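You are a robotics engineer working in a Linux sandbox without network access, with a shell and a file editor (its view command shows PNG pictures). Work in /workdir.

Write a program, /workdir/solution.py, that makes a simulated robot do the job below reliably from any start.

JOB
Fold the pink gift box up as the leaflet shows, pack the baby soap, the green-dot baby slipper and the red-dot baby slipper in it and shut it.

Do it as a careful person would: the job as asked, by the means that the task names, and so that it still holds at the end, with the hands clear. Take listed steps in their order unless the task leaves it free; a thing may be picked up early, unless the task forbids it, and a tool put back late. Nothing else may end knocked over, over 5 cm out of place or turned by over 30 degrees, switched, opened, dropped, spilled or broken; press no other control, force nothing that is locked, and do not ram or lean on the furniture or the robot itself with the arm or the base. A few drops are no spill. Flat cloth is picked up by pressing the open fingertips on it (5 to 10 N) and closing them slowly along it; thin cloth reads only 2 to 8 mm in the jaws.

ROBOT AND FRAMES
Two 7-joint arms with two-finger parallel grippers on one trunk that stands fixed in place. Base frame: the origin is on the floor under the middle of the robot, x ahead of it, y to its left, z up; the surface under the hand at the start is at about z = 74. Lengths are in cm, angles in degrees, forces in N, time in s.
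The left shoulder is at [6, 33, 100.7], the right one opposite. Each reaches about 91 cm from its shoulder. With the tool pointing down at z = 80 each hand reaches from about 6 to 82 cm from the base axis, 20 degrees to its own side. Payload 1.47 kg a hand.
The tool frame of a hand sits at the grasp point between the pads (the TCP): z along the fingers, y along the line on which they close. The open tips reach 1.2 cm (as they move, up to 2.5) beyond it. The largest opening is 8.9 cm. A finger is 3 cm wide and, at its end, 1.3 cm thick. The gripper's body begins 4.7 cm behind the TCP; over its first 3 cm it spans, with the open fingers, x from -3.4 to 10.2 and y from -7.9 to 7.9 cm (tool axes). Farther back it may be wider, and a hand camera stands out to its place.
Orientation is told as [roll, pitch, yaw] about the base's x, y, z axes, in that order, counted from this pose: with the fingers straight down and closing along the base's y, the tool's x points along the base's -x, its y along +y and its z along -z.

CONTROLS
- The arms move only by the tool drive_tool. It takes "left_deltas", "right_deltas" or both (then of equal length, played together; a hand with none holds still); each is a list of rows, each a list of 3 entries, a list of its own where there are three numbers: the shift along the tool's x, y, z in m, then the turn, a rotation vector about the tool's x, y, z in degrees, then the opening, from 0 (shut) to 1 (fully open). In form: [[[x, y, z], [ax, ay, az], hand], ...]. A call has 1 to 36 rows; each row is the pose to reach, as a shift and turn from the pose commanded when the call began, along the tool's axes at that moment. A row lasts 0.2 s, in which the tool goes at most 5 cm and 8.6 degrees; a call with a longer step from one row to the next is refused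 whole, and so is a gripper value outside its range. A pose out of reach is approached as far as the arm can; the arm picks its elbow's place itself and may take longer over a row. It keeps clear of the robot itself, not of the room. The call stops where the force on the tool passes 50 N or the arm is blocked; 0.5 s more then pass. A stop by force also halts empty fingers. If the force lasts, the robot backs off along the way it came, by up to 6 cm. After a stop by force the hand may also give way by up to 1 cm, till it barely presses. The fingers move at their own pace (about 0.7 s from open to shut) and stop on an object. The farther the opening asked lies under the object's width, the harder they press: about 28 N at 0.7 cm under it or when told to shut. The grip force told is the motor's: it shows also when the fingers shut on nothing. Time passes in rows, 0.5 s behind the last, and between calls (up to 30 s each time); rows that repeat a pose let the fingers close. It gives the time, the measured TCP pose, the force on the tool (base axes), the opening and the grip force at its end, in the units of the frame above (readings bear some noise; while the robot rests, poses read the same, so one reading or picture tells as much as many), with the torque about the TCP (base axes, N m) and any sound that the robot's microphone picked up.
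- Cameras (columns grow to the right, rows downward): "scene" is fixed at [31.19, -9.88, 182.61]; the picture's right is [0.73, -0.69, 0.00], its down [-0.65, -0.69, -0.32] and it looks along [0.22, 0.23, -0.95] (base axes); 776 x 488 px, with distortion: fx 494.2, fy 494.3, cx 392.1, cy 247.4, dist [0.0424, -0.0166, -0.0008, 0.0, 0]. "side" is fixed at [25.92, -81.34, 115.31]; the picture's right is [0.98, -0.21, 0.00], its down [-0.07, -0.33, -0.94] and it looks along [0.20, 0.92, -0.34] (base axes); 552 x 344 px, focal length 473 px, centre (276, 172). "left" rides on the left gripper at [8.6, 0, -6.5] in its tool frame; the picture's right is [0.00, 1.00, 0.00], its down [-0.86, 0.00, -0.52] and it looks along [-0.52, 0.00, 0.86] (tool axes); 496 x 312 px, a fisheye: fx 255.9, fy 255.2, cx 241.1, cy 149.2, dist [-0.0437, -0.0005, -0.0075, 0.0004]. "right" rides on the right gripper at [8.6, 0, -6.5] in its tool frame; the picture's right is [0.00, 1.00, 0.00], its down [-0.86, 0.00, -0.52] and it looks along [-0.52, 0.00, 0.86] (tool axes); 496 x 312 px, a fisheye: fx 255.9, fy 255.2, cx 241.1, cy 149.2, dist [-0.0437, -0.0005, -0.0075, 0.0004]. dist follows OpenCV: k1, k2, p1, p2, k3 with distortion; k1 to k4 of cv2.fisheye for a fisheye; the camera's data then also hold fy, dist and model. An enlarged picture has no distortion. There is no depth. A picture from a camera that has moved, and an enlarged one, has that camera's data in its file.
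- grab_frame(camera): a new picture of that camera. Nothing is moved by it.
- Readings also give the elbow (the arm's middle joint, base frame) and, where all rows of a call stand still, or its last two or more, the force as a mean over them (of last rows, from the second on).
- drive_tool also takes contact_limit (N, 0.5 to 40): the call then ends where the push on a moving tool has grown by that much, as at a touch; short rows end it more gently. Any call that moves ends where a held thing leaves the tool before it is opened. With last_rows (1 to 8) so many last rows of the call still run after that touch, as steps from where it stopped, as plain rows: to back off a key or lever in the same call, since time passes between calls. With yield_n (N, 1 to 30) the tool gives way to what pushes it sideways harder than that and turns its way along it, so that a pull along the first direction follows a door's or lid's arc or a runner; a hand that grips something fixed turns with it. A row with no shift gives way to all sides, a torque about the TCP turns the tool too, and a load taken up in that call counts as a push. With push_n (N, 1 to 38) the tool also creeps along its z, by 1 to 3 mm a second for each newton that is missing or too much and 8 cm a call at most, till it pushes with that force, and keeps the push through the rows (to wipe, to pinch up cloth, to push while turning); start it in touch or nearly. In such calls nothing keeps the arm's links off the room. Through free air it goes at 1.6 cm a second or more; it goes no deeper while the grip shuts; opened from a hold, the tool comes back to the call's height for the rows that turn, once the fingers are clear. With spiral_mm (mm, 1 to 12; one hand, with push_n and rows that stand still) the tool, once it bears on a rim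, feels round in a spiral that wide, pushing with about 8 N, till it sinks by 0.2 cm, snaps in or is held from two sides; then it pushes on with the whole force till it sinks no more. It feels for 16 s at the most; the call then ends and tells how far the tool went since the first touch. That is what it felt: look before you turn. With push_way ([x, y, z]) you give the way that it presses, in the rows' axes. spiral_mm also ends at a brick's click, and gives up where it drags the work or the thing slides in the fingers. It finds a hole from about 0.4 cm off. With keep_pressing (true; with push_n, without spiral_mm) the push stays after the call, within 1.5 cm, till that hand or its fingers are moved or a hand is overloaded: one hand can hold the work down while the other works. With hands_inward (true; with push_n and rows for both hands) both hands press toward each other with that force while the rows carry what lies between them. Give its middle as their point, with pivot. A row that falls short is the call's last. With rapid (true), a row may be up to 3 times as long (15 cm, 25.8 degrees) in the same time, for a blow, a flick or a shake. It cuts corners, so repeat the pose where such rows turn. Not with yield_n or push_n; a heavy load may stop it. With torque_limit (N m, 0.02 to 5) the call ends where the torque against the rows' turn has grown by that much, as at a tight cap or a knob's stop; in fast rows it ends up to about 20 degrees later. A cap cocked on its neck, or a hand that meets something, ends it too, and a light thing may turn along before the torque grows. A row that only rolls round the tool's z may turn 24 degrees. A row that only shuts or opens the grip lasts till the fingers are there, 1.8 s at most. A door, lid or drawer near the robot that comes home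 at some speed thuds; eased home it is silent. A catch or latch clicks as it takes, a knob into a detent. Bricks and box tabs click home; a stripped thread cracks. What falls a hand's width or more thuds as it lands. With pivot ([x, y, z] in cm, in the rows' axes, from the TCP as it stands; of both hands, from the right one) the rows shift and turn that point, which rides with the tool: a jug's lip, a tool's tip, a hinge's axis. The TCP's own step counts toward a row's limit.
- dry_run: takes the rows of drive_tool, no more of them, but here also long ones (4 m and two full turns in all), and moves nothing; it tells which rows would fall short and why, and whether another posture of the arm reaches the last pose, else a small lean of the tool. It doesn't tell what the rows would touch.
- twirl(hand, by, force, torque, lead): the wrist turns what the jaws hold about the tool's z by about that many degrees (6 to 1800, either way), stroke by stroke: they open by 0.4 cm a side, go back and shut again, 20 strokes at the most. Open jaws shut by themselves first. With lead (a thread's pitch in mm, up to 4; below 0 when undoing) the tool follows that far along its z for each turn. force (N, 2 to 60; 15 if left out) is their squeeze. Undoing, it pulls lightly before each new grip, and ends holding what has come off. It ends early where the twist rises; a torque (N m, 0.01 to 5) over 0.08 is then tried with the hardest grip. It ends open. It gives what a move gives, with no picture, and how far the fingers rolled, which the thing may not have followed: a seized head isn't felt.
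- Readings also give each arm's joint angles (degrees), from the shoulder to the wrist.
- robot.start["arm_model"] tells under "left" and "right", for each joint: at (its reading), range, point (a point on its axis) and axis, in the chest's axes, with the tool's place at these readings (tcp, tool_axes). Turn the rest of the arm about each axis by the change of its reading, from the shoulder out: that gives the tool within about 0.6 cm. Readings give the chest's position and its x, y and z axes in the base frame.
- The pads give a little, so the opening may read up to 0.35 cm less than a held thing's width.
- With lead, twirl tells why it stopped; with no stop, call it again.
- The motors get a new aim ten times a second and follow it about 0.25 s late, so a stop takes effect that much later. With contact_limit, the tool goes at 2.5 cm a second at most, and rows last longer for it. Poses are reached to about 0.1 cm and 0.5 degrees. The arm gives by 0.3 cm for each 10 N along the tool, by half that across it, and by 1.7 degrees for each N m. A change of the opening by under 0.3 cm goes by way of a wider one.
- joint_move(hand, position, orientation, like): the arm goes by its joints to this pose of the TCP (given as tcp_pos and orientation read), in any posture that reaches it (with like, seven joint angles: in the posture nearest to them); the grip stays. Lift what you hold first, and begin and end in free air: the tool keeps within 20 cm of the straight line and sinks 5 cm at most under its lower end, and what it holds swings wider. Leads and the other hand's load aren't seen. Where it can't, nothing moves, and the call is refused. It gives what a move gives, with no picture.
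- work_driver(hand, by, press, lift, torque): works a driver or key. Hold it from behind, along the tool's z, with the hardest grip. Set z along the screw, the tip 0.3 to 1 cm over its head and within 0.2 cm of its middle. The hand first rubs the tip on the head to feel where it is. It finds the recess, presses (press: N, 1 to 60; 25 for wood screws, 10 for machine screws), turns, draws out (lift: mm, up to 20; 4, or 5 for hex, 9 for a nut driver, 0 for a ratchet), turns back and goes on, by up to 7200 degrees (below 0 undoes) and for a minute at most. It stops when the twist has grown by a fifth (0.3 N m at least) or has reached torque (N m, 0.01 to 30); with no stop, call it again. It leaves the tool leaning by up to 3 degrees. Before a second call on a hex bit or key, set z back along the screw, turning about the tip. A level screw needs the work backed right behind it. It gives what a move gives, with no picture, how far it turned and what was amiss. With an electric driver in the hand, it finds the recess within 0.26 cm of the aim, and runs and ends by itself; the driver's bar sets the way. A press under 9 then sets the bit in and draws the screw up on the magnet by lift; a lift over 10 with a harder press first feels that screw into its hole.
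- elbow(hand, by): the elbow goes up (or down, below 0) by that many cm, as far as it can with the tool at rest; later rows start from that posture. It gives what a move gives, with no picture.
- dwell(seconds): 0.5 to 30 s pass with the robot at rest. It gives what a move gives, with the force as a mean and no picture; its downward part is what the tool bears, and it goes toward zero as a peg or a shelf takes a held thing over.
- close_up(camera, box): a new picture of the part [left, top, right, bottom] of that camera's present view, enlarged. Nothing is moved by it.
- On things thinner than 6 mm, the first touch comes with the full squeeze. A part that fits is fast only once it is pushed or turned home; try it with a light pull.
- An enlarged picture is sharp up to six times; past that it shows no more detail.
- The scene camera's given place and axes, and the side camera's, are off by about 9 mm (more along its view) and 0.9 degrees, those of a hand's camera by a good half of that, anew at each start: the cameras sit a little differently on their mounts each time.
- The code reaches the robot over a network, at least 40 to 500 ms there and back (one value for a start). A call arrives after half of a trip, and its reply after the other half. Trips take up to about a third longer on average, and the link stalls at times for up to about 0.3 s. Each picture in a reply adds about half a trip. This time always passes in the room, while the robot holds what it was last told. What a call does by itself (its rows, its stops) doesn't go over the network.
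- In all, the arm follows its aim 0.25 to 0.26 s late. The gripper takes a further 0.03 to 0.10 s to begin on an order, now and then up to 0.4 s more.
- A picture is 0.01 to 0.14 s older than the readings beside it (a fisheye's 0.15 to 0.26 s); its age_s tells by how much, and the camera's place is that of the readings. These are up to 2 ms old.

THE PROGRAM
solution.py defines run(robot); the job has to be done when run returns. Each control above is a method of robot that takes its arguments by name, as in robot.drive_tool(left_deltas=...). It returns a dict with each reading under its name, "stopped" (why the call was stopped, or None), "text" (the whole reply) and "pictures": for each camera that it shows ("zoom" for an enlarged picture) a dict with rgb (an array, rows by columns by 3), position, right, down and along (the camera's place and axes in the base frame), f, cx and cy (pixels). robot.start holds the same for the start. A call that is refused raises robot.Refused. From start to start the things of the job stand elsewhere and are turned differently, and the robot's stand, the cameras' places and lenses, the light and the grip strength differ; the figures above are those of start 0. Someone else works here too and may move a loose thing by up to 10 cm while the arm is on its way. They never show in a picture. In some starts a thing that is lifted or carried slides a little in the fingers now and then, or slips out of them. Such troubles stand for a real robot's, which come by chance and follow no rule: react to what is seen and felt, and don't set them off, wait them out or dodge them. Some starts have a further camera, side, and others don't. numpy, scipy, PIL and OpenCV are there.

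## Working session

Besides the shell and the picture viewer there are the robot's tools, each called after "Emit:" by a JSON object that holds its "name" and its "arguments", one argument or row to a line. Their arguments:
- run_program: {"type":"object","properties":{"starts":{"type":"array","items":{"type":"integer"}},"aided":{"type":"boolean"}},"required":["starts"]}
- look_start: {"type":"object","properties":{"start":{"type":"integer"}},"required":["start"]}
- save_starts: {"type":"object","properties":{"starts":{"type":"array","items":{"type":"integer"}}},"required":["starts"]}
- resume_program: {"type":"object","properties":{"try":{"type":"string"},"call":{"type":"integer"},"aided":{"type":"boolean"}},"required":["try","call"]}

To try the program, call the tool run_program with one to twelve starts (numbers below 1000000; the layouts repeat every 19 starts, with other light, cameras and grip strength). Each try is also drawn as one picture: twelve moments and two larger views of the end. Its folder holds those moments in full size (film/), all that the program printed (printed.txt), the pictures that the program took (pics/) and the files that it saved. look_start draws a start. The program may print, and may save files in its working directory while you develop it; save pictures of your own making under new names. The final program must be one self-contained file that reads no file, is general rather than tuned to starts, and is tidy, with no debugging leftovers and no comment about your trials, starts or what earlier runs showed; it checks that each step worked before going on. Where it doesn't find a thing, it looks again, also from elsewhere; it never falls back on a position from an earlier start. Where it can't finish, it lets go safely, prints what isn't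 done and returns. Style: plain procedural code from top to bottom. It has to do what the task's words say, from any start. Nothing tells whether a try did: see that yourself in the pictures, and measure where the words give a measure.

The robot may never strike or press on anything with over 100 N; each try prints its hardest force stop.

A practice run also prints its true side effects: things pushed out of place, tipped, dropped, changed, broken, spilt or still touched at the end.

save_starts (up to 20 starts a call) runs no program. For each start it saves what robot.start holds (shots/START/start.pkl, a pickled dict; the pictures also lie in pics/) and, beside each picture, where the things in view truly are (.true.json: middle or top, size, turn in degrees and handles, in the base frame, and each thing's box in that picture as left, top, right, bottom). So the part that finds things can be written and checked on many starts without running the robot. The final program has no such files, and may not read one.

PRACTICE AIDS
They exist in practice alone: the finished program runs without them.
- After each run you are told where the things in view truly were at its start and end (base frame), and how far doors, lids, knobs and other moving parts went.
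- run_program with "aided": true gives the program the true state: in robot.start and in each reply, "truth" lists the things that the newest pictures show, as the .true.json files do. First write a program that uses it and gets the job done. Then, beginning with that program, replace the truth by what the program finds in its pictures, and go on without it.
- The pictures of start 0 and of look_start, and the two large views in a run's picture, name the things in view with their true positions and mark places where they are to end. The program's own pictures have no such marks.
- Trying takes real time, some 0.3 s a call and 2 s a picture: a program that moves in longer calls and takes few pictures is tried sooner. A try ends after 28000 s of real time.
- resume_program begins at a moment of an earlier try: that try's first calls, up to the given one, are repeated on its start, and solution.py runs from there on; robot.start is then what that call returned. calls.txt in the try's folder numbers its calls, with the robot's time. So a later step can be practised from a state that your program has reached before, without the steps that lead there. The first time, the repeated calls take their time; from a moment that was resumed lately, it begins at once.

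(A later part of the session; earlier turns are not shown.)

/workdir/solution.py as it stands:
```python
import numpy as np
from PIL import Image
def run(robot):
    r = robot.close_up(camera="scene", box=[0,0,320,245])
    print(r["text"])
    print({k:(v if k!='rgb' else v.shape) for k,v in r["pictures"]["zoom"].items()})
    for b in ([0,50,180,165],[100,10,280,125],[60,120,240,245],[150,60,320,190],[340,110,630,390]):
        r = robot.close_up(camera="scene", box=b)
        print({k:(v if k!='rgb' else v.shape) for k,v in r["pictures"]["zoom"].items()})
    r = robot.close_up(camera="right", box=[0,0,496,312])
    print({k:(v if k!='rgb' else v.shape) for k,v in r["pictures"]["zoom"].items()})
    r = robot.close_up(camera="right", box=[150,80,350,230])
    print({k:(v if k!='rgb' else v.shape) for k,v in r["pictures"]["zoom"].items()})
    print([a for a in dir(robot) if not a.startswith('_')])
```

Emit:
{"name": "run_program", "arguments": {
  "starts": [3]
}}

```text
start 3: the program ran to its end; ended at 1 s after 8 calls; force stops 0; side effects: none; picture: runs/002_start3/film.png
truly, at the start (base frame, cm): pink gift box middle [51.9, -2.0, 74.1], turned 124.0 degrees; baby soap middle [72.6, 30.2, 75.2], turned 13.0 degrees; pink gift box inside top [51.6, -2.2, 74.3], turned 124.0 degrees; green-dot baby slipper middle [55.2, 37.7, 75.6], turned 163.0 degrees; red-dot baby slipper middle [52.5, -24.6, 75.6], turned 83.0 degrees; pink gift box back wall middle [44.3, -7.2, 74.1], turned to -0.0 degrees (shut 90.0, open 0.0); pink gift box lid middle [36.8, -12.3, 74.1], turned to -0.0 degrees (shut 90.0, open 0.0); pink gift box left back ear middle [51.9, -18.0, 74.1], turned to 0.0 degrees (shut 90.0, open 0.0); pink gift box left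 lid wing middle [43.5, -22.2, 74.1], turned to 0.0 degrees (shut 90.0, open 0.0); pink gift box left outer wall middle [59.7, -13.5, 74.1], turned to 0.0 degrees (shut 90.0, open 0.0); pink gift box tuck flap middle [29.7, -17.2, 74.1], turned to -0.0 degrees (shut 90.0, open 0.0); pink gift box right back ear middle [36.9, 3.8, 74.1], turned to 0.0 degrees (shut 90.0, open 0.0); pink gift box right lid wing middle [30.0, -2.5, 74.1], turned to 0.0 degrees (shut 90.0, open 0.0); pink gift box left wall top middle [61.7, -16.3, 74.1], turned to 0.0 degrees (shut 90.0, open 0.0); pink gift box left inner wall middle [63.5, -19.0, 74.1], turned to 0.0 degrees (shut 90.0, open 0.0); pink gift box front wall middle [59.5, 3.2, 74.1], turned to 0.0 degrees (shut 90.0, open 0.0)
truly, at the end (base frame, cm): pink gift box middle [51.9, -2.0, 74.1], turned 124.0 degrees; baby soap middle [72.6, 30.2, 75.2], turned 13.0 degrees; pink gift box inside top [51.6, -2.2, 74.3], turned 124.0 degrees; green-dot baby slipper middle [55.2, 37.7, 75.6], turned 163.0 degrees; red-dot baby slipper middle [52.5, -24.6, 75.6], turned 83.0 degrees; pink gift box back wall middle [44.3, -7.2, 74.1], turned to -0.0 degrees (shut 90.0, open 0.0); pink gift box lid middle [36.8, -12.3, 74.1], turned to -0.0 degrees (shut 90.0, open 0.0); pink gift box left back ear middle [51.9, -18.0, 74.1], turned to 0.0 degrees (shut 90.0, open 0.0); pink gift box left lid wing middle [43.5, -22.2, 74.1], turned to 0.0 degrees (shut 90.0, open 0.0); pink gift box left outer wall middle [59.7, -13.5, 74.1], turned to 0.0 degrees (shut 90.0, open 0.0); pink gift box tuck flap middle [29.7, -17.2, 74.1], turned to -0.0 degrees (shut 90.0, open 0.0); pink gift box right lid wing middle [30.0, -2.5, 74.1], turned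 to 0.0 degrees (shut 90.0, open 0.0); pink gift box right back ear middle [36.9, 3.8, 74.1], turned to 0.0 degrees (shut 90.0, open 0.0); pink gift box left wall top middle [61.7, -16.3, 74.1], turned to 0.0 degrees (shut 90.0, open 0.0); pink gift box left inner wall middle [63.5, -19.0, 74.1], turned to 0.0 degrees (shut 90.0, open 0.0); pink gift box front wall middle [59.5, 3.2, 74.1], turned to 0.0 degrees (shut 90.0, open 0.0)
truly, parts that move: pink gift box back wall turns from 90 (shut) to 0 (open) degrees: -0 at the start, -0 to -0 on the way, -0 at the end; pink gift box lid turns from 90 (shut) to 0 (open) degrees: -0 at the start, -0 to -0 on the way, -0 at the end; pink gift box left back ear turns from 90 (shut) to 0 (open) degrees: 0 at the start, 0 to 0 on the way, 0 at the end; pink gift box left lid wing turns from 90 (shut) to 0 (open) degrees: 0 at the start, 0 to 0 on the way, 0 at the end; pink gift box left outer wall turns from 90 (shut) to 0 (open) degrees: 0 at the start, 0 to 0 on the way, 0 at the end; pink gift box tuck flap turns from 90 (shut) to 0 (open) degrees: -0 at the start, -0 to -0 on the way, -0 at the end; pink gift box right back ear turns from 90 (shut) to 0 (open) degrees: 0 at the start, 0 to 0 on the way, 0 at the end; pink gift box right lid wing turns from 90 (shut) to 0 (open) degrees: 0 at the start, 0 to 0 on the way, 0 at the end
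2.00 times; it has an f, cx and cy of its own
{'position': array([ 39.17,  18.25, 182.44]), 'right': array([-0.551 , -0.8345,  0.    ]), 'down': array([-0.8181,  0.5401, -0.1976]), 'along': array([ 0.1649, -0.1089, -0.9803]), 'f': 1207.4, 'cx': 786.5, 'cy': 491.7, 'age_s': 0.115, 'rgb': (487, 776, 3)}
{'position': array([ 39.17,  18.25, 182.44]), 'right': array([-0.551 , -0.8345,  0.    ]), 'down': array([-0.8181,  0.5401, -0.1976]), 'along': array([ 0.1649, -0.1089, -0.9803]), 'f': 2564.3, 'cx': 1657.2, 'cy': 831.8, 'age_s': 0.135, 'rgb': (487, 776, 3)}
{'position': array([ 39.17,  18.25, 182.44]), 'right': array([-0.551 , -0.8345,  0.    ]), 'down': array([-0.8181,  0.5401, -0.1976]), 'along': array([ 0.1649, -0.1089, -0.9803]), 'f': 2566.2, 'cx': 1240.6, 'cy': 1002.7, 'age_s': 0.135, 'rgb': (487, 776, 3)}
{'position': array([ 39.17,  18.25, 182.44]), 'right': array([-0.551 , -0.8345,  0.    ]), 'down': array([-0.8181,  0.5401, -0.1976]), 'along': array([ 0.1649, -0.1089, -0.9803]), 'f': 2358.9, 'cx': 1327.3, 'cy': 496.2, 'age_s': 0.131, 'rgb': (487, 776, 3)}
{'position': array([ 39.17,  18.25, 182.44]), 'right': array([-0.551 , -0.8345,  0.    ]), 'down': array([-0.8181,  0.5401, -0.1976]), 'along': array([ 0.1649, -0.1089, -0.9803]), 'f': 2268.7, 'cx': 975.8, 'cy': 701.7, 'age_s': 0.13, 'rgb': (487, 776, 3)}
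{'position': array([ 39.17,  18.25, 182.44]), 'right': array([-0.551 , -0.8345,  0.    ]), 'down': array([-0.8181,  0.5401, -0.1976]), 'along': array([ 0.1649, -0.1089, -0.9803]), 'f': 1051.7, 'cx': 226.9, 'cy': 239.0, 'age_s': 0.107, 'rgb': (487, 776, 3)}
{'position': array([ 36.13, -11.71, 103.84]), 'right': array([-1.5e-03,  1.0e+00, -1.0e-04]), 'down': array([0.8562, 0.0014, 0.5166]), 'along': array([ 5.166e-01,  7.000e-04, -8.562e-01]), 'f': 115.6, 'cx': 247.8, 'cy': 247.8, 'age_s': 0.212, 'rgb': (496, 496, 3)}
{'position': array([ 36.13, -11.71, 103.84]), 'right': array([-1.5e-03,  1.0e+00, -1.0e-04]), 'down': array([0.8562, 0.0014, 0.5167]), 'along': array([ 5.167e-01,  7.000e-04, -8.562e-01]), 'f': 571.5, 'cx': 222.8, 'cy': 232.2, 'age_s': 0.188, 'rgb': (496, 496, 3)}
['Refused', 'start']
```

```bash
cd /workdir; ls -R runs/002_start3; cat runs/002_start3/calls.txt; python3 -c "
from PIL import Image
import glob
fs=sorted(glob.glob('runs/002_start3/pics/*zoom*.png'))
print(fs)
im=Image.new('RGB',(776*2,487*2))
for i,f in enumerate(fs[1:5]):
    im.paste(Image.open(f),((i%2)*776,(i//2)*487))
im.save('v.png')
"
```

```text
runs/002_start3:
calls.txt
film
film.png
pics
printed.txt
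solution.py

runs/002_start3/film:
00_0s.png
01_0s.png
02_0s.png
03_0s.png
04_0s.png
05_0s.png
06_1s.png
07_1s.png
08_1s.png
09_1s.png
10_1s.png
11_1s.png

runs/002_start3/pics:
000_left.json
000_left.png
000_right.json
000_right.png
000_scene.json
000_scene.png
000_side.json
000_side.png
001_zoom.json
001_zoom.png
002_zoom.json
002_zoom.png
003_zoom.json
003_zoom.png
004_zoom.json
004_zoom.png
005_zoom.json
005_zoom.png
006_zoom.json
006_zoom.png
007_zoom.json
007_zoom.png
008_zoom.json
008_zoom.png
1 0.1 s close_up
2 0.2 s close_up
3 0.3 s close_up
4 0.4 s close_up
5 0.5 s close_up
6 0.6 s close_up
7 0.8 s close_up
8 0.9 s close_up
['runs/002_start3/pics/001_zoom.png', 'runs/002_start3/pics/002_zoom.png', 'runs/002_start3/pics/003_zoom.png', 'runs/002_start3/pics/004_zoom.png', 'runs/002_start3/pics/005_zoom.png', 'runs/002_start3/pics/006_zoom.png', 'runs/002_start3/pics/007_zoom.png', 'runs/002_start3/pics/008_zoom.png']
```

View /workdir/v.png

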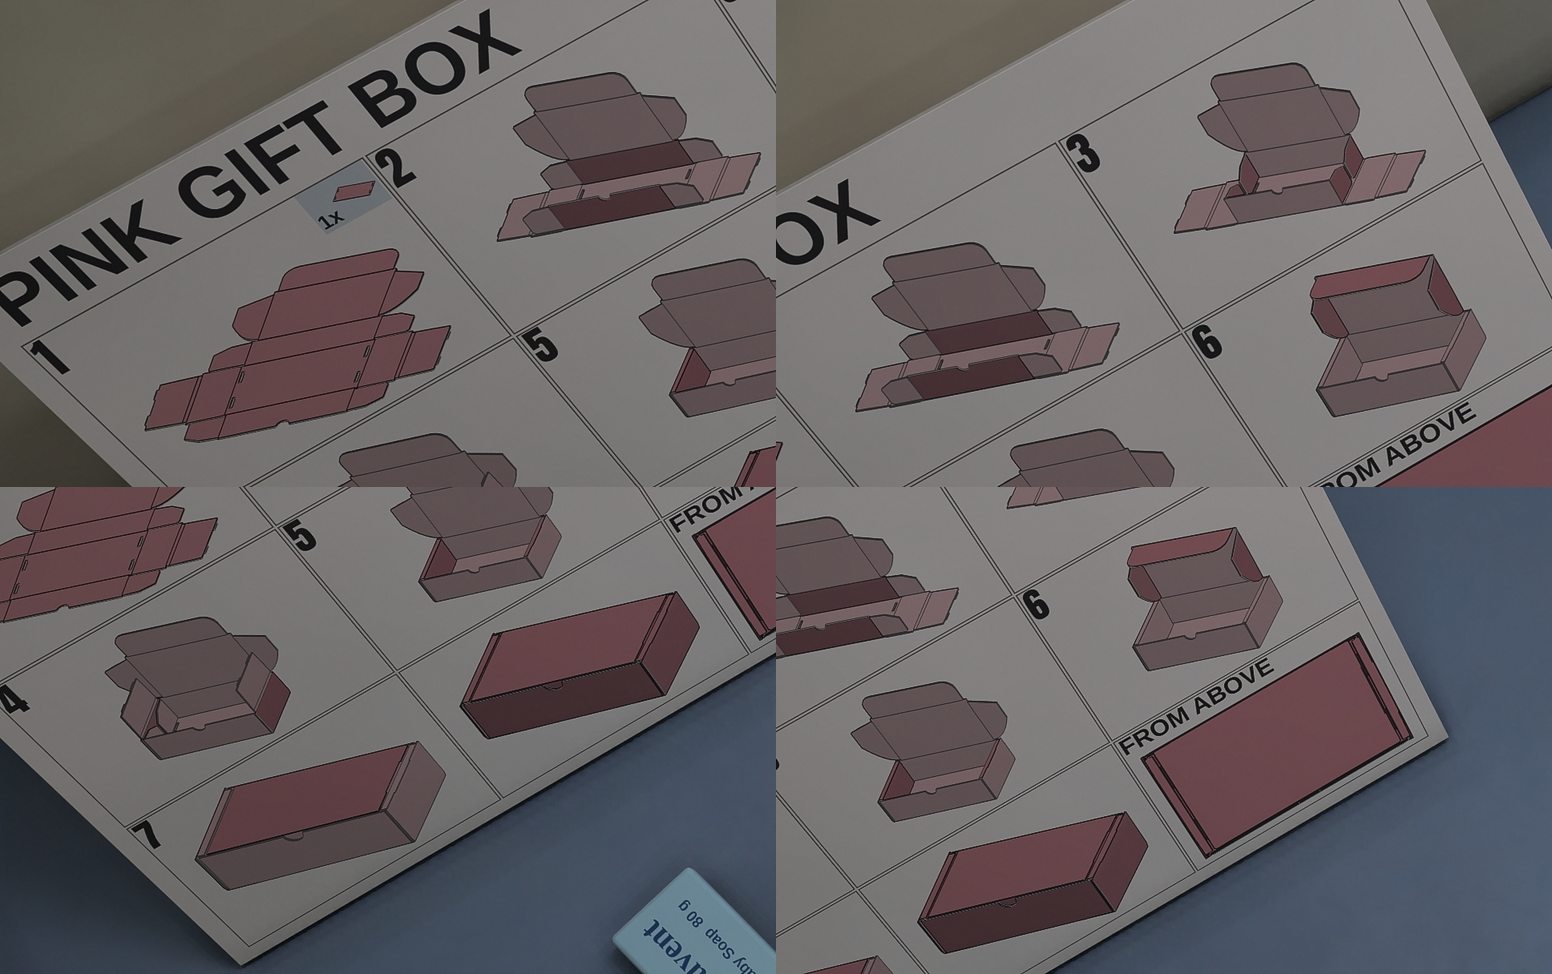

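View /workdir/runs/002_start3/pics/006_zoom.png

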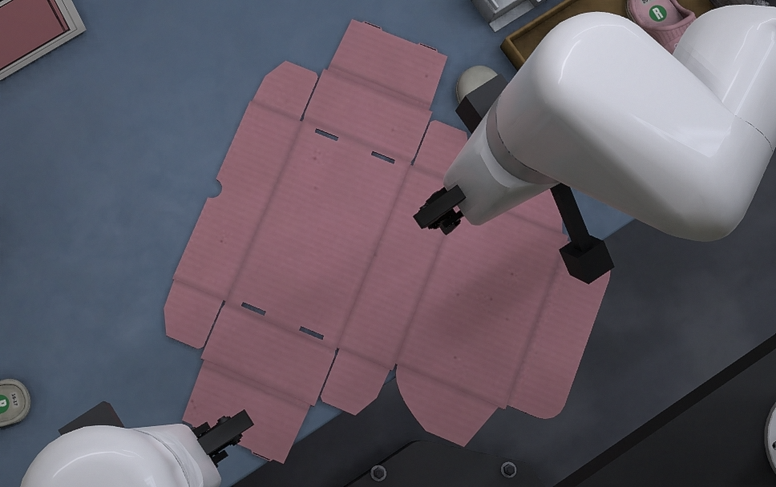

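View /workdir/runs/002_start3/film.png

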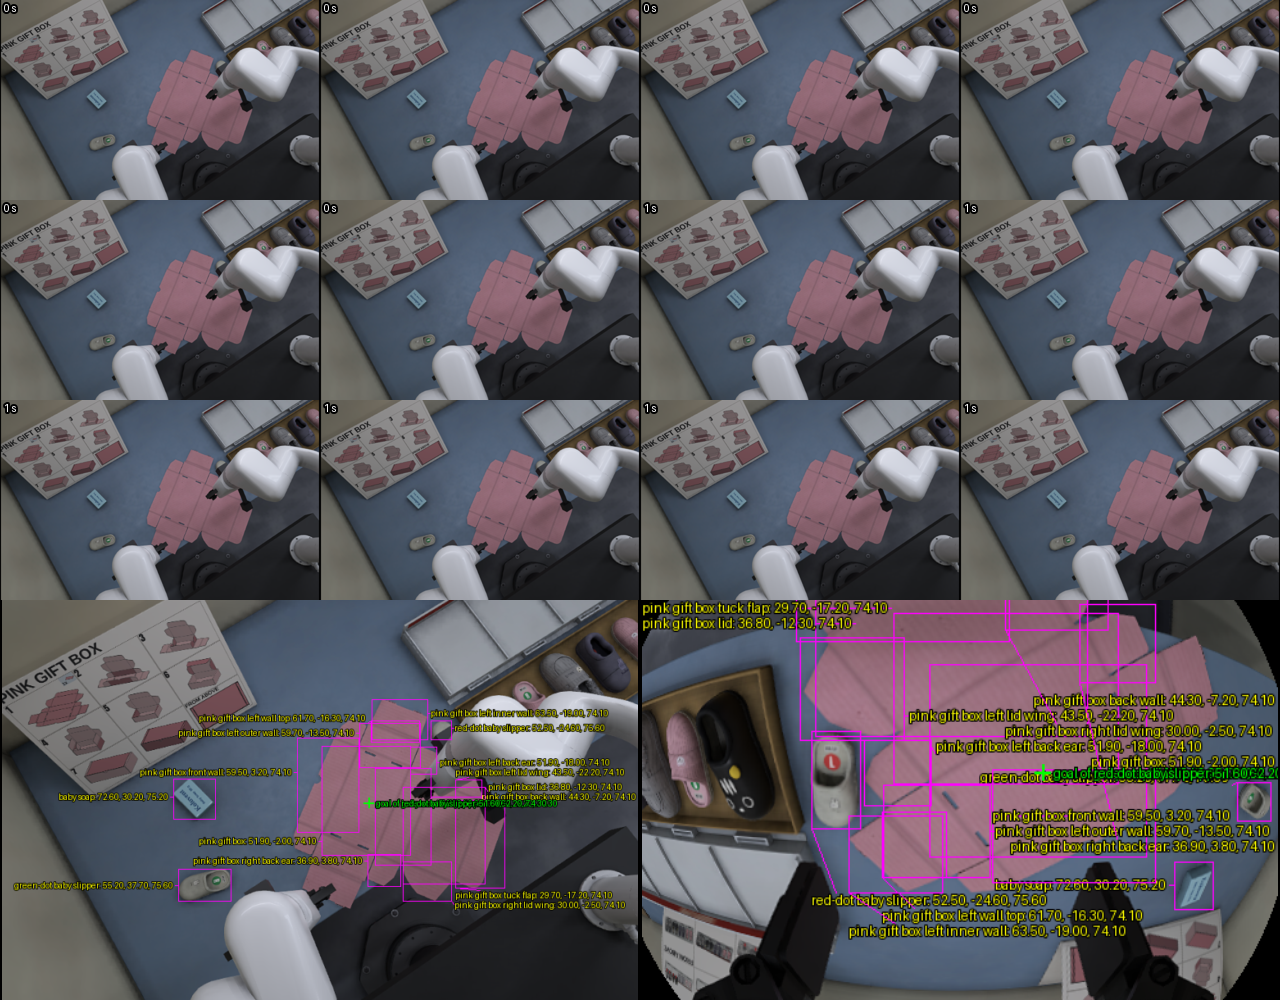

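```bash
cd /workdir; python3 -c "
import json,glob,pickle,numpy as np
acc={}
for i in range(19):
    T={}
    for f in glob.glob(f'shots/{i}/pics/*.true.json'):
        for t in json.load(open(f))['things']: T[t['name']]=t
    b=T['pink gift box']; a=np.radians(b['yaw']); R=np.array([[np.cos(a),-np.sin(a),0],[np.sin(a),np.cos(a),0],[0,0,1]]); c=np.array(b['centre'])
    for n,t in T.items():
        if 'moves' in t:
            acc.setdefault(n,[]).append(np.r_[R.T@(np.array(t['centre'])-c),R.T@(np.array(t['pivot'])-c),R.T@np.array(t['axis']), R.T@(np.array(t['handles'][0])-c) if 'handles' in t else [0,0,0]])
np.set_printoptions(precision=2,suppress=True,linewidth=200)
for n in sorted(acc): print(n[14:].ljust(18),len(acc[n]),np.mean(acc[n],0))
"
```

```text
back wall          15 [-0.    9.22  0.   -0.01  6.14  0.    1.   -0.    0.    0.    0.    0.  ]
front wall         13 [-0.02 -9.18  0.   -0.   -6.15  0.   -1.    0.    0.    0.    0.    0.  ]
left back ear      12 [-13.24   9.06   0.   -10.49   9.26   0.    -0.     1.     0.   -15.44   8.66   0.  ]
left front ear     14 [-13.26  -9.04   0.   -10.51  -9.25   0.     0.     1.     0.   -15.46  -8.65   0.  ]
left inner wall    15 [-20.62  -0.01   0.   -17.61   0.01   0.    -0.     1.     0.   -22.86  -0.     0.  ]
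left lid wing      6 [-11.98  18.36   0.    -9.72  18.07   0.    -0.     1.     0.   -14.13  19.67   0.  ]
left outer wall    15 [-13.9   -0.01   0.   -10.84  -0.01   0.    -0.     1.     0.     0.     0.     0.  ]
left wall top      14 [-17.28  -0.01   0.   -16.93   0.     0.     0.     1.     0.     0.     0.     0.  ]
lid                9 [ 0.03 18.23  0.    0.04 12.24  0.    1.   -0.    0.    0.    0.    0.  ]
right back ear     17 [13.23  9.06  0.   10.48  9.27  0.    0.   -1.    0.   15.43  8.67  0.  ]
right front ear    15 [13.22 -9.08  0.   10.47 -9.29  0.   -0.   -1.    0.   15.43 -8.69  0.  ]
right inner wall   15 [20.61 -0.01  0.   17.6  -0.02  0.   -0.   -1.    0.   22.83 -0.01  0.  ]
right lid wing     13 [11.96 18.34  0.    9.7  18.06  0.   -0.   -1.    0.   14.11 19.65  0.  ]
right outer wall   15 [13.89 -0.02  0.   10.82 -0.01  0.   -0.   -1.    0.    0.    0.    0.  ]
right wall top     15 [17.27 -0.02  0.   16.91 -0.02  0.   -0.   -1.    0.    0.    0.    0.  ]
tuck flap          6 [ 0.03 26.93  0.    0.01 24.2   0.    1.   -0.    0.    0.01 28.81  0.  ]
```

```bash
mkdir -p /workdir/dev; cd /workdir/dev; cat > util.py <<'EOF'
import numpy as np, cv2, pickle, json, glob
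from PIL import Image
def project(pic, P):
    P=np.asarray(P,float)-np.asarray(pic['position'],float)
    x=P@np.asarray(pic['right']); y=P@np.asarray(pic['down']); z=P@np.asarray(pic['along'])
    f=pic['f']; fy=pic.get('fy',f); m=pic.get('model'); d=pic.get('dist')
    if m=='fisheye':
        r=np.hypot(x,y)+1e-9; t=np.arctan2(r,z); td=t*(1+d[0]*t**2+d[1]*t**4+d[2]*t**6+d[3]*t**8)
        td=np.where(t>1.35,50,td)
        u=x/r*td; v=y/r*td
    else:
        z=np.where(z<1e-3,1e-3,z)
        u=x/z; v=y/z
        if m=='radial':
            r2=np.minimum(u*u+v*v,1.5); k=1+d[0]*r2+d[1]*r2**2+d[4]*r2**3
            u,v=u*k+2*d[2]*u*v+d[3]*(r2+2*u*u), v*k+d[2]*(r2+2*v*v)+2*d[3]*u*v
    return np.stack([f*u+pic['cx'],fy*v+pic['cy']],-1)
def ortho(pic,x0,x1,y0,y1,res,z=74.0):
    xs=np.arange(x1,x0,-res); ys=np.arange(y1,y0,-res)
    X,Y=np.meshgrid(xs,ys,indexing='ij')
    uv=project(pic,np.stack([X,Y,np.full_like(X,z)],-1)).astype(np.float32)
    return cv2.remap(pic['rgb'],uv[...,0]-0.5,uv[...,1]-0.5,cv2.INTER_LINEAR)
def load(i): return pickle.load(open(f'/workdir/shots/{i}/start.pkl','rb'))
def truth(i):
    T={}
    for f in glob.glob(f'/workdir/shots/{i}/pics/*.true.json'):
        for t in json.load(open(f))['things']: T[t['name']]=t
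    return T
def loadpic(png):
    p=json.load(open(png[:-4]+'.json')); p['rgb']=np.array(Image.open(png).convert('RGB')); return p
def montage(ims,cols,path):
    h=max(i.shape[0] for i in ims); w=max(i.shape[1] for i in ims); rows=(len(ims)+cols-1)//cols
    M=np.zeros((rows*h,cols*w,3),np.uint8)
    for k,i in enumerate(ims): M[(k//cols)*h:(k//cols)*h+i.shape[0],(k%cols)*w:(k%cols)*w+i.shape[1]]=i
    Image.fromarray(M).save(path)
EOF
python3 -c "
from util import *
ims=[]
for i in range(19):
    s=load(i); im=ortho(s['pictures']['scene'],5,105,-60,65,0.3).copy()
    for x in range(20,101,20): cv2.line(im,(0,int((105-x)/.3)),(12,int((105-x)/.3)),(255,255,0),1)
    cv2.drawMarker(im,(int(65/.3),int((105-50)/.3)),(255,255,0),cv2.MARKER_CROSS,10)
    cv2.putText(im,str(i),(15,20),0,0.7,(255,255,0),2)
    ims.append(im)
montage(ims,4,'../v.png')
"
```

```text
(no output)
```

View /workdir/v.png

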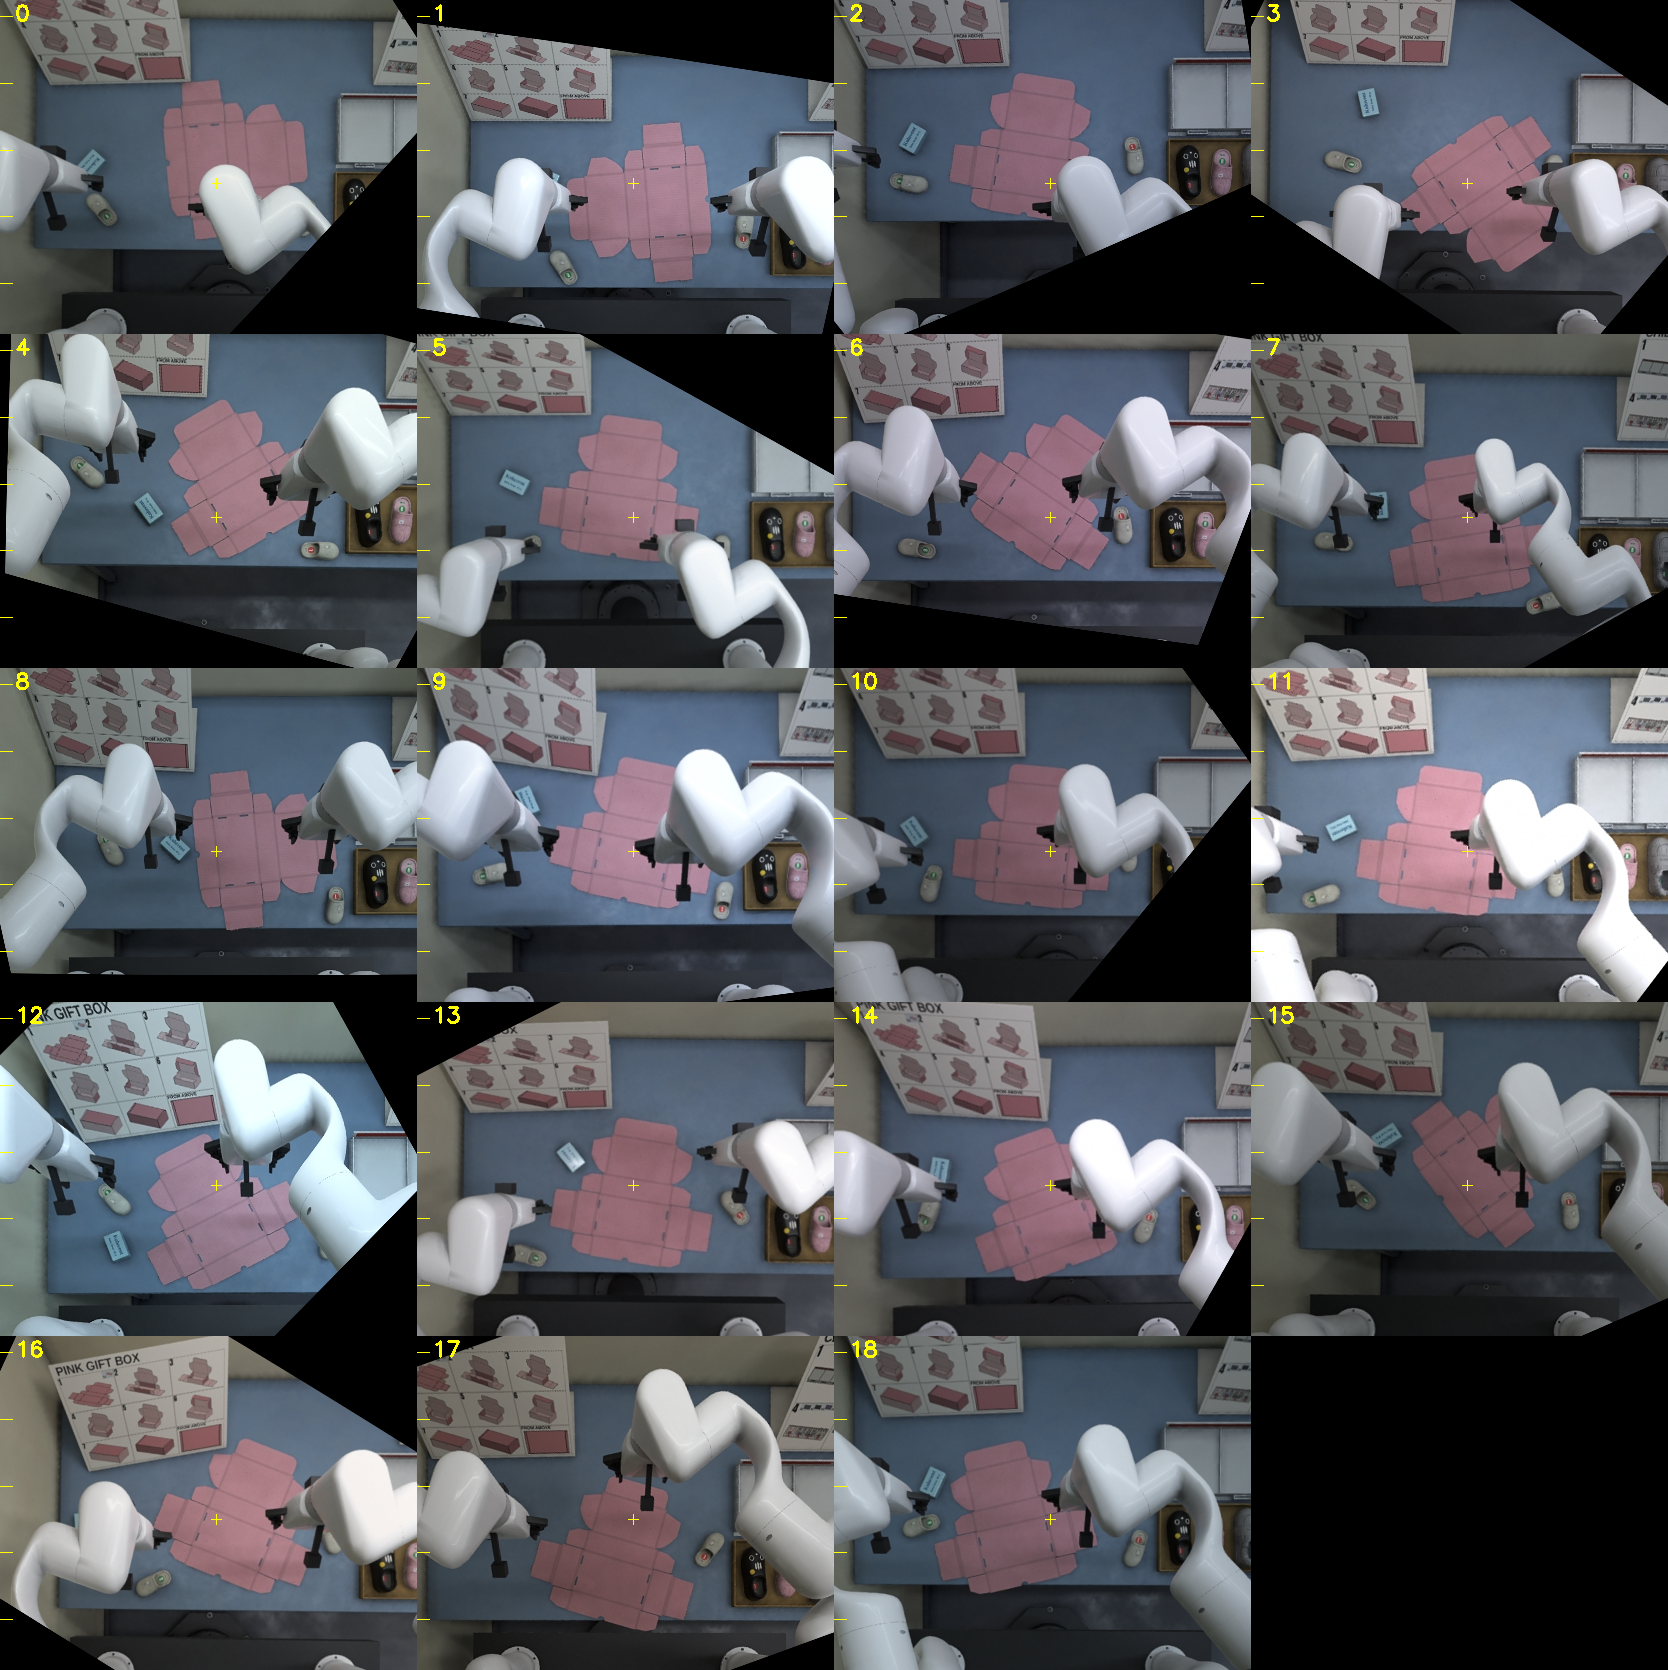

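```bash
cd /workdir/dev; cat > lib0.py <<'EOF'
import numpy as np, cv2, time
from scipy.spatial.transform import Rotation as Rot
from PIL import Image
np.set_printoptions(precision=2, suppress=True, linewidth=200)
DOWN = np.diag([-1.0, 1.0, -1.0])
HANDS = ("left", "right")
S = {"cmd": {}, "truth": {}}
def rpy(r=0, p=0, y=0):
    return Rot.from_euler("xyz", [r, p, y], degrees=True).as_matrix() @ DOWN
def rot(axis, deg):
    a = np.asarray(axis, float)
    return Rot.from_rotvec(a / np.linalg.norm(a) * np.radians(deg)).as_matrix()
def note(r):
    if "left_tcp_pos" in r or "right_tcp_pos" in r:
        S.setdefault("last", {}).update({k: v for k, v in r.items() if k not in ("pictures",)})
    for t in (r.get("truth") or []):
        S["truth"][t["name"].replace("pink gift box ", "")] = t
    return r
def measured(h):
    r = S["last"]
    return np.array(r[h + "_tcp_pos"], float), rpy(*r[h + "_orientation"])
def init(robot):
    S["robot"] = robot
    note(robot.start)
    for h in HANDS:
        p, R = measured(h)
        S["cmd"][h] = (p, R, min(1.0, max(0.0, S["last"][h + "_width"] / 8.9)))
def between(a, b, t):
    w = Rot.from_matrix(a[1].T @ b[1]).as_rotvec()
    return a[0] + (b[0] - a[0]) * t, a[1] @ Rot.from_rotvec(w * t).as_matrix(), b[2]
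def go(left=None, right=None, step=3.0, turn=7.0, hold=0, quiet=False, **kw):
    ways = {h: w for h, w in (("left", left), ("right", right)) if w is not None}
    ways = {h: ([w] if isinstance(w, tuple) else list(w)) for h, w in ways.items()}
    n = max(len(w) for w in ways.values())
    rows = {h: [] for h in ways}
    cur = {h: S["cmd"][h] for h in ways}
    for i in range(n):
        nxt = {h: w[min(i, len(w) - 1)] for h, w in ways.items()}
        k = 1
        for h in ways:
            d = np.linalg.norm(nxt[h][0] - cur[h][0])
            a = np.degrees(Rot.from_matrix(cur[h][1].T @ nxt[h][1]).magnitude())
            k = max(k, int(np.ceil(max(d / step, a / turn) - 1e-6)))
        for h in ways:
            rows[h] += [between(cur[h], nxt[h], (j + 1) / k) for j in range(k)]
        cur = nxt
    for h in ways:
        rows[h] += [rows[h][-1]] * hold
    total = len(next(iter(rows.values())))
    for i in range(0, total, 36):
        args = {}
        for h in ways:
            p0, R0, _ = S["cmd"][h]
            args[h + "_deltas"] = [[(R0.T @ (p - p0) / 100).tolist(), np.degrees(Rot.from_matrix(R0.T @ R).as_rotvec()).tolist(), float(o)] for p, R, o in rows[h][i:i + 36]]
        t0 = time.time()
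        r = note(S["robot"].drive_tool(**args, **kw))
        for h in ways:
            want = rows[h][i:i + 36][-1]
            p, R = measured(h)
            err = np.linalg.norm(p - want[0]); ang = np.degrees(Rot.from_matrix(R.T @ want[1]).magnitude())
            if r["stopped"] or err > 1.0 or ang > 3 or "push_n" in kw:
                S["cmd"][h] = (p, R, want[2])
            else:
                S["cmd"][h] = want
            if not quiet or r["stopped"] or err > 0.5:
                print(f"  t={r['time']:.1f} {h} p={p} err={p-want[0]} ang={ang:.1f} F={np.array(r[h+'_contact_force'])} w={r[h+'_width']} stop={r['stopped']}")
        if r["stopped"]:
            break
    return r
def angles(tag=""):
    print(tag, {k: round(v["now"]) for k, v in sorted(S["truth"].items()) if "now" in v}, S["truth"].get("pink gift box", {}).get("centre"), S["truth"].get("pink gift box", {}).get("yaw"), S["truth"].get("pink gift box", {}).get("tilt"))
def snap(cam):
    return note(S["robot"].grab_frame(camera=cam))["pictures"][cam]
def zoom(cam, box):
    return note(S["robot"].close_up(camera=cam, box=[int(b) for b in box]))["pictures"]["zoom"]
def project(pic, P):
    P=np.asarray(P,float)-np.asarray(pic['position'],float)
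    x=P@np.asarray(pic['right']); y=P@np.asarray(pic['down']); z=P@np.asarray(pic['along'])
    f=pic['f']; fy=pic.get('fy',f); m=pic.get('model'); d=pic.get('dist')
    if m=='fisheye':
        r=np.hypot(x,y)+1e-9; t=np.arctan2(r,z); td=t*(1+d[0]*t**2+d[1]*t**4+d[2]*t**6+d[3]*t**8)
        u=x/r*td; v=y/r*td
    else:
        u=x/z; v=y/z
        if m=='radial':
            r2=np.minimum(u*u+v*v,1.5); k=1+d[0]*r2+d[1]*r2**2+d[4]*r2**3
            u,v=u*k+2*d[2]*u*v+d[3]*(r2+2*u*u), v*k+d[2]*(r2+2*v*v)+2*d[3]*u*v
    return np.stack([f*u+pic['cx'],fy*v+pic['cy']],-1)
EOF
cat > e1.py <<'EOF'
def run(robot):
    init(robot)
    print(robot.start.keys())
    t0=time.time()
    r=go(left=(np.array([45,20,100.]),rpy(0,0,0),0), right=(np.array([45,-20,100.]),rpy(0,0,0),0))
    print(time.time()-t0); print(r['text']); print(r.keys(), r.get('pictures',{}).keys())
    # right hand looks at left gripper from the side
    r=go(left=(np.array([45,12,100.]),rpy(0,0,0),0), right=(np.array([45,-8,100.]),rpy(59,0,0)@rot([0,0,1],90),1))
    t0=time.time()
    snap('right'); print(time.time()-t0)
    zoom('right',[150,50,350,250]); print(time.time()-t0)
    r=go(left=(np.array([45,12,100.]),rpy(0,0,90),0))
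    snap('right');zoom('right',[150,50,350,250])
    r=go(left=(np.array([45,12,100.]),rpy(0,0,90),1),hold=4)
    snap('right');zoom('right',[150,50,350,250])
    snap('scene'); snap('side')
    print(r['text'])
EOF
cat lib0.py e1.py > ../solution.py
```

```text
(no output)
```

Emit:
{"name": "run_program", "arguments": {
  "starts": [5],
  "aided": true
}}

```text
start 5: the program ran to its end; ended at 12 s after 12 calls; force stops 0; side effects: none; picture: runs/003_start5/film.png
truly, at the start (base frame, cm): pink gift box middle [49.3, 4.4, 74.1], turned -98.0 degrees; baby soap middle [59.6, 35.3, 75.2], turned -116.0 degrees; pink gift box inside top [49.7, 4.4, 74.3], turned -98.0 degrees; green-dot baby slipper middle [40.1, 33.1, 75.6], turned -158.0 degrees; red-dot baby slipper middle [38.0, -26.4, 75.6], turned 93.0 degrees; pink gift box left inner wall middle [52.3, 24.8, 74.1], turned to 0.0 degrees (shut 90.0, open 0.0); pink gift box left front ear middle [42.3, 18.8, 74.1], turned to -0.0 degrees (shut 90.0, open 0.0); pink gift box left wall top middle [51.8, 21.5, 74.1], turned to 0.0 degrees (shut 90.0, open 0.0); pink gift box left outer wall middle [51.4, 18.2, 74.1], turned to 0.0 degrees (shut 90.0, open 0.0); pink gift box right outer wall middle [47.3, -9.3, 74.1], turned to 0.0 degrees (shut 90.0, open 0.0); pink gift box right wall top middle [46.8, -12.7, 74.1], turned to 0.0 degrees (shut 90.0, open 0.0); pink gift box right front ear middle [38.5, -7.4, 74.1], turned to -0.0 degrees (shut 90.0, open 0.0); pink gift box right inner wall middle [46.4, -16.0, 74.1], turned to 0.0 degrees (shut 90.0, open 0.0); pink gift box right back ear middle [56.4, -10.0, 74.1], turned to 0.0 degrees (shut 90.0, open 0.0); pink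 gift box left back ear middle [60.2, 16.2, 74.1], turned to 0.0 degrees (shut 90.0, open 0.0); pink gift box front wall middle [40.3, 5.8, 74.1], turned to 0.0 degrees (shut 90.0, open 0.0)
truly, at the end (base frame, cm): pink gift box middle [49.3, 4.4, 74.1], turned -98.0 degrees; baby soap middle [59.6, 35.3, 75.2], turned -116.0 degrees; pink gift box inside top [49.7, 4.4, 74.3], turned -98.0 degrees; green-dot baby slipper middle [40.1, 33.1, 75.6], turned -158.0 degrees; red-dot baby slipper middle [38.0, -26.4, 75.6], turned 93.0 degrees; pink gift box right outer wall middle [47.3, -9.3, 74.1], turned to 0.0 degrees (shut 90.0, open 0.0); pink gift box right wall top middle [46.8, -12.7, 74.1], turned to 0.0 degrees (shut 90.0, open 0.0); pink gift box right front ear middle [38.5, -7.4, 74.1], turned to -0.0 degrees (shut 90.0, open 0.0); pink gift box left front ear middle [42.3, 18.8, 74.1], turned to -0.0 degrees (shut 90.0, open 0.0); pink gift box right inner wall middle [46.4, -16.0, 74.1], turned to 0.0 degrees (shut 90.0, open 0.0); pink gift box front wall middle [40.3, 5.8, 74.1], turned to 0.0 degrees (shut 90.0, open 0.0); pink gift box left outer wall middle [51.4, 18.2, 74.1], turned to 0.0 degrees (shut 90.0, open 0.0); pink gift box right back ear middle [56.4, -10.0, 74.1], turned to 0.0 degrees (shut 90.0, open 0.0); pink gift box left wall top middle [51.8, 21.5, 74.1], turned to 0.0 degrees (shut 90.0, open 0.0); pink gift box left inner wall middle [52.3, 24.8, 74.1], turned to 0.0 degrees (shut 90.0, open 0.0); pink gift box left back ear middle [60.2, 16.2, 74.1], turned to 0.0 degrees (shut 90.0, open 0.0)
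truly, parts that move: pink gift box left inner wall turns from 90 (shut) to 0 (open) degrees: 0 at the start, 0 to 0 on the way, 0 at the end; pink gift box left front ear turns from 90 (shut) to 0 (open) degrees: -0 at the start, -0 to -0 on the way, -0 at the end; pink gift box left wall top turns from 90 (shut) to 0 (open) degrees: 0 at the start, 0 to 0 on the way, 0 at the end; pink gift box left outer wall turns from 90 (shut) to 0 (open) degrees: 0 at the start, 0 to 0 on the way, 0 at the end; pink gift box right outer wall turns from 90 (shut) to 0 (open) degrees: 0 at the start, 0 to 0 on the way, 0 at the end; pink gift box right wall top turns from 90 (shut) to 0 (open) degrees: 0 at the start, 0 to 0 on the way, 0 at the end; pink gift box right front ear turns from 90 (shut) to 0 (open) degrees: -0 at the start, -0 to -0 on the way, -0 at the end; pink gift box right inner wall turns from 90 (shut) to 0 (open) degrees: 0 at the start, 0 to 0 on the way, 0 at the end

left_ft_torque: [-0.01, 0.02, 0.0]
left_width: 0.0
left_gripper_force: 20.2
left_joint angles: [59.8, -15.8, -37.3, 124.2, -10.3, 68.9, -152.5]
left_elbow: [6.88, 38.01, 129.96]
right_tcp_pos: [44.86, -19.85, 99.86]
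right_orientation: [0.0, 0.0, 0.1]
right_contact_force: [-0.1, -0.7, 0.7]
right_ft_torque: [-0.04, 0.02, -0.02]
right_width: 0.0
right_gripper_force: 22.3
right_joint angles: [20.9, -12.4, -2.0, 124.9, -0.5, 67.6, -161.0]
right_elbow: [4.81, -33.53, 130.29]
left joints allow a turn about the tool's z of: [70.0, -330.0]
right joints allow a turn about the tool's z of: [340.0, -10.0]
chest position: [-0.0, 0.02, 100.7]
chest axes: [[1.0, -0.0001, 0.0], [0.0001, 1.0, -0.0001], [0.0, 0.0001, 1.0]]
dict_keys(['stopped', 'text', 'time', 'left_tcp_pos', 'left_orientation', 'left_contact_force', 'left_ft_torque', 'left_width', 'left_gripper_force', 'left_joint angles', 'left_elbow', 'right_tcp_pos', 'right_orientation', 'right_contact_force', 'right_ft_torque', 'right_width', 'right_gripper_force', 'right_joint angles', 'right_elbow', "left joints allow a turn about the tool's z of", "right joints allow a turn about the tool's z of", 'chest position', 'chest axes', 'truth', 'pictures']) dict_keys([])
  t=5.2 left p=[ 45.01  12.01 100.18] err=[0.01 0.01 0.18] ang=0.1 F=[-0.1 -0.2 -0.2] w=0.0 stop=None
  t=5.2 right p=[44.95 -8.12 99.99] err=[-0.05 -0.12 -0.01] ang=0.1 F=[ 0.6 -0.1  0.6] w=8.88 stop=None
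1.021224021911621
1.6065740585327148
  t=8.7 left p=[ 45.03  12.03 100.02] err=[0.03 0.03 0.02] ang=0.2 F=[-0.7 -0.6 -0.2] w=0.0 stop=None
  t=11.0 left p=[ 45.03  12.03 100.02] err=[0.03 0.03 0.02] ang=0.1 F=[0.2 0.  1. ] w=8.89 stop=None
time: 11.0
left_tcp_pos: [45.03, 12.03, 100.02]
left_orientation: [0.1, 0.0, 90.1]
left_contact_force: [0.2, 0.0, 1.0]
left_mean force: [0.03, -0.19, 0.11]
left_ft_torque: [-0.01, 0.02, 0.0]
left_width: 8.89
left_gripper_force: 0.0
left_joint angles: [55.0, -6.8, -25.5, 118.1, -3.2, 68.2, -59.1]
left_elbow: [8.63, 33.27, 130.27]
right_tcp_pos: [44.99, -8.13, 99.98]
right_orientation: [0.1, 59.0, -89.8]
right_contact_force: [-0.1, -0.4, 0.1]
right_mean force: [0.13, -0.2, 0.0]
right_ft_torque: [-0.02, -0.02, -0.04]
right_width: 8.88
right_gripper_force: 0.1
right_joint angles: [17.6, -8.5, -7.3, 135.7, 68.5, 63.7, -119.5]
right_elbow: [6.81, -33.32, 130.48]
left joints allow a turn about the tool's z of: [120.0, -230.0]
chest position: [-0.0, 0.01, 100.7]
chest axes: [[1.0, 0.0, 0.0], [0.0, 1.0, 0.0], [0.0, 0.0, 1.0]]
```

```bash
cd /workdir/dev; ls ../runs/003_start5/pics; head -5 ../runs/003_start5/printed.txt; python3 -c "
from util import *
fs=[f for f in sorted(glob.glob('../runs/003_start5/pics/*.png')) if '000' not in f]
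montage([loadpic(f)['rgb'] for f in fs if 'right' in f or 'zoom' in f],3,'../v.png')
"
```

```text
000_left.json
000_left.png
000_right.json
000_right.png
000_scene.json
000_scene.png
000_side.json
000_side.png
004_right.json
004_right.png
005_zoom.json
005_zoom.png
007_right.json
007_right.png
008_zoom.json
008_zoom.png
011_right.json
011_right.png
012_zoom.json
012_zoom.png
013_scene.json
013_scene.png
014_side.json
014_side.png
dict_keys(['stopped', 'text', 'time', 'left_tcp_pos', 'left_orientation', 'left_contact_force', 'left_ft_torque', 'left_width', 'left_gripper_force', 'left_joint angles', 'left_elbow', 'right_tcp_pos', 'right_orientation', 'right_contact_force', 'right_ft_torque', 'right_width', 'right_gripper_force', 'right_joint angles', 'right_elbow', 'chest position', 'chest axes', 'truth', 'pictures', 'arm_model'])
  t=1.6 left p=[ 44.95  19.94 100.06] err=[-0.05 -0.06  0.06] ang=0.2 F=[-1.   0.4  0.1] w=0.0 stop=None
  t=1.6 right p=[ 44.86 -19.85  99.86] err=[-0.14  0.15 -0.14] ang=0.1 F=[-0.1 -0.7  0.7] w=0.0 stop=None
0.8915245532989502
time: 1.6
```

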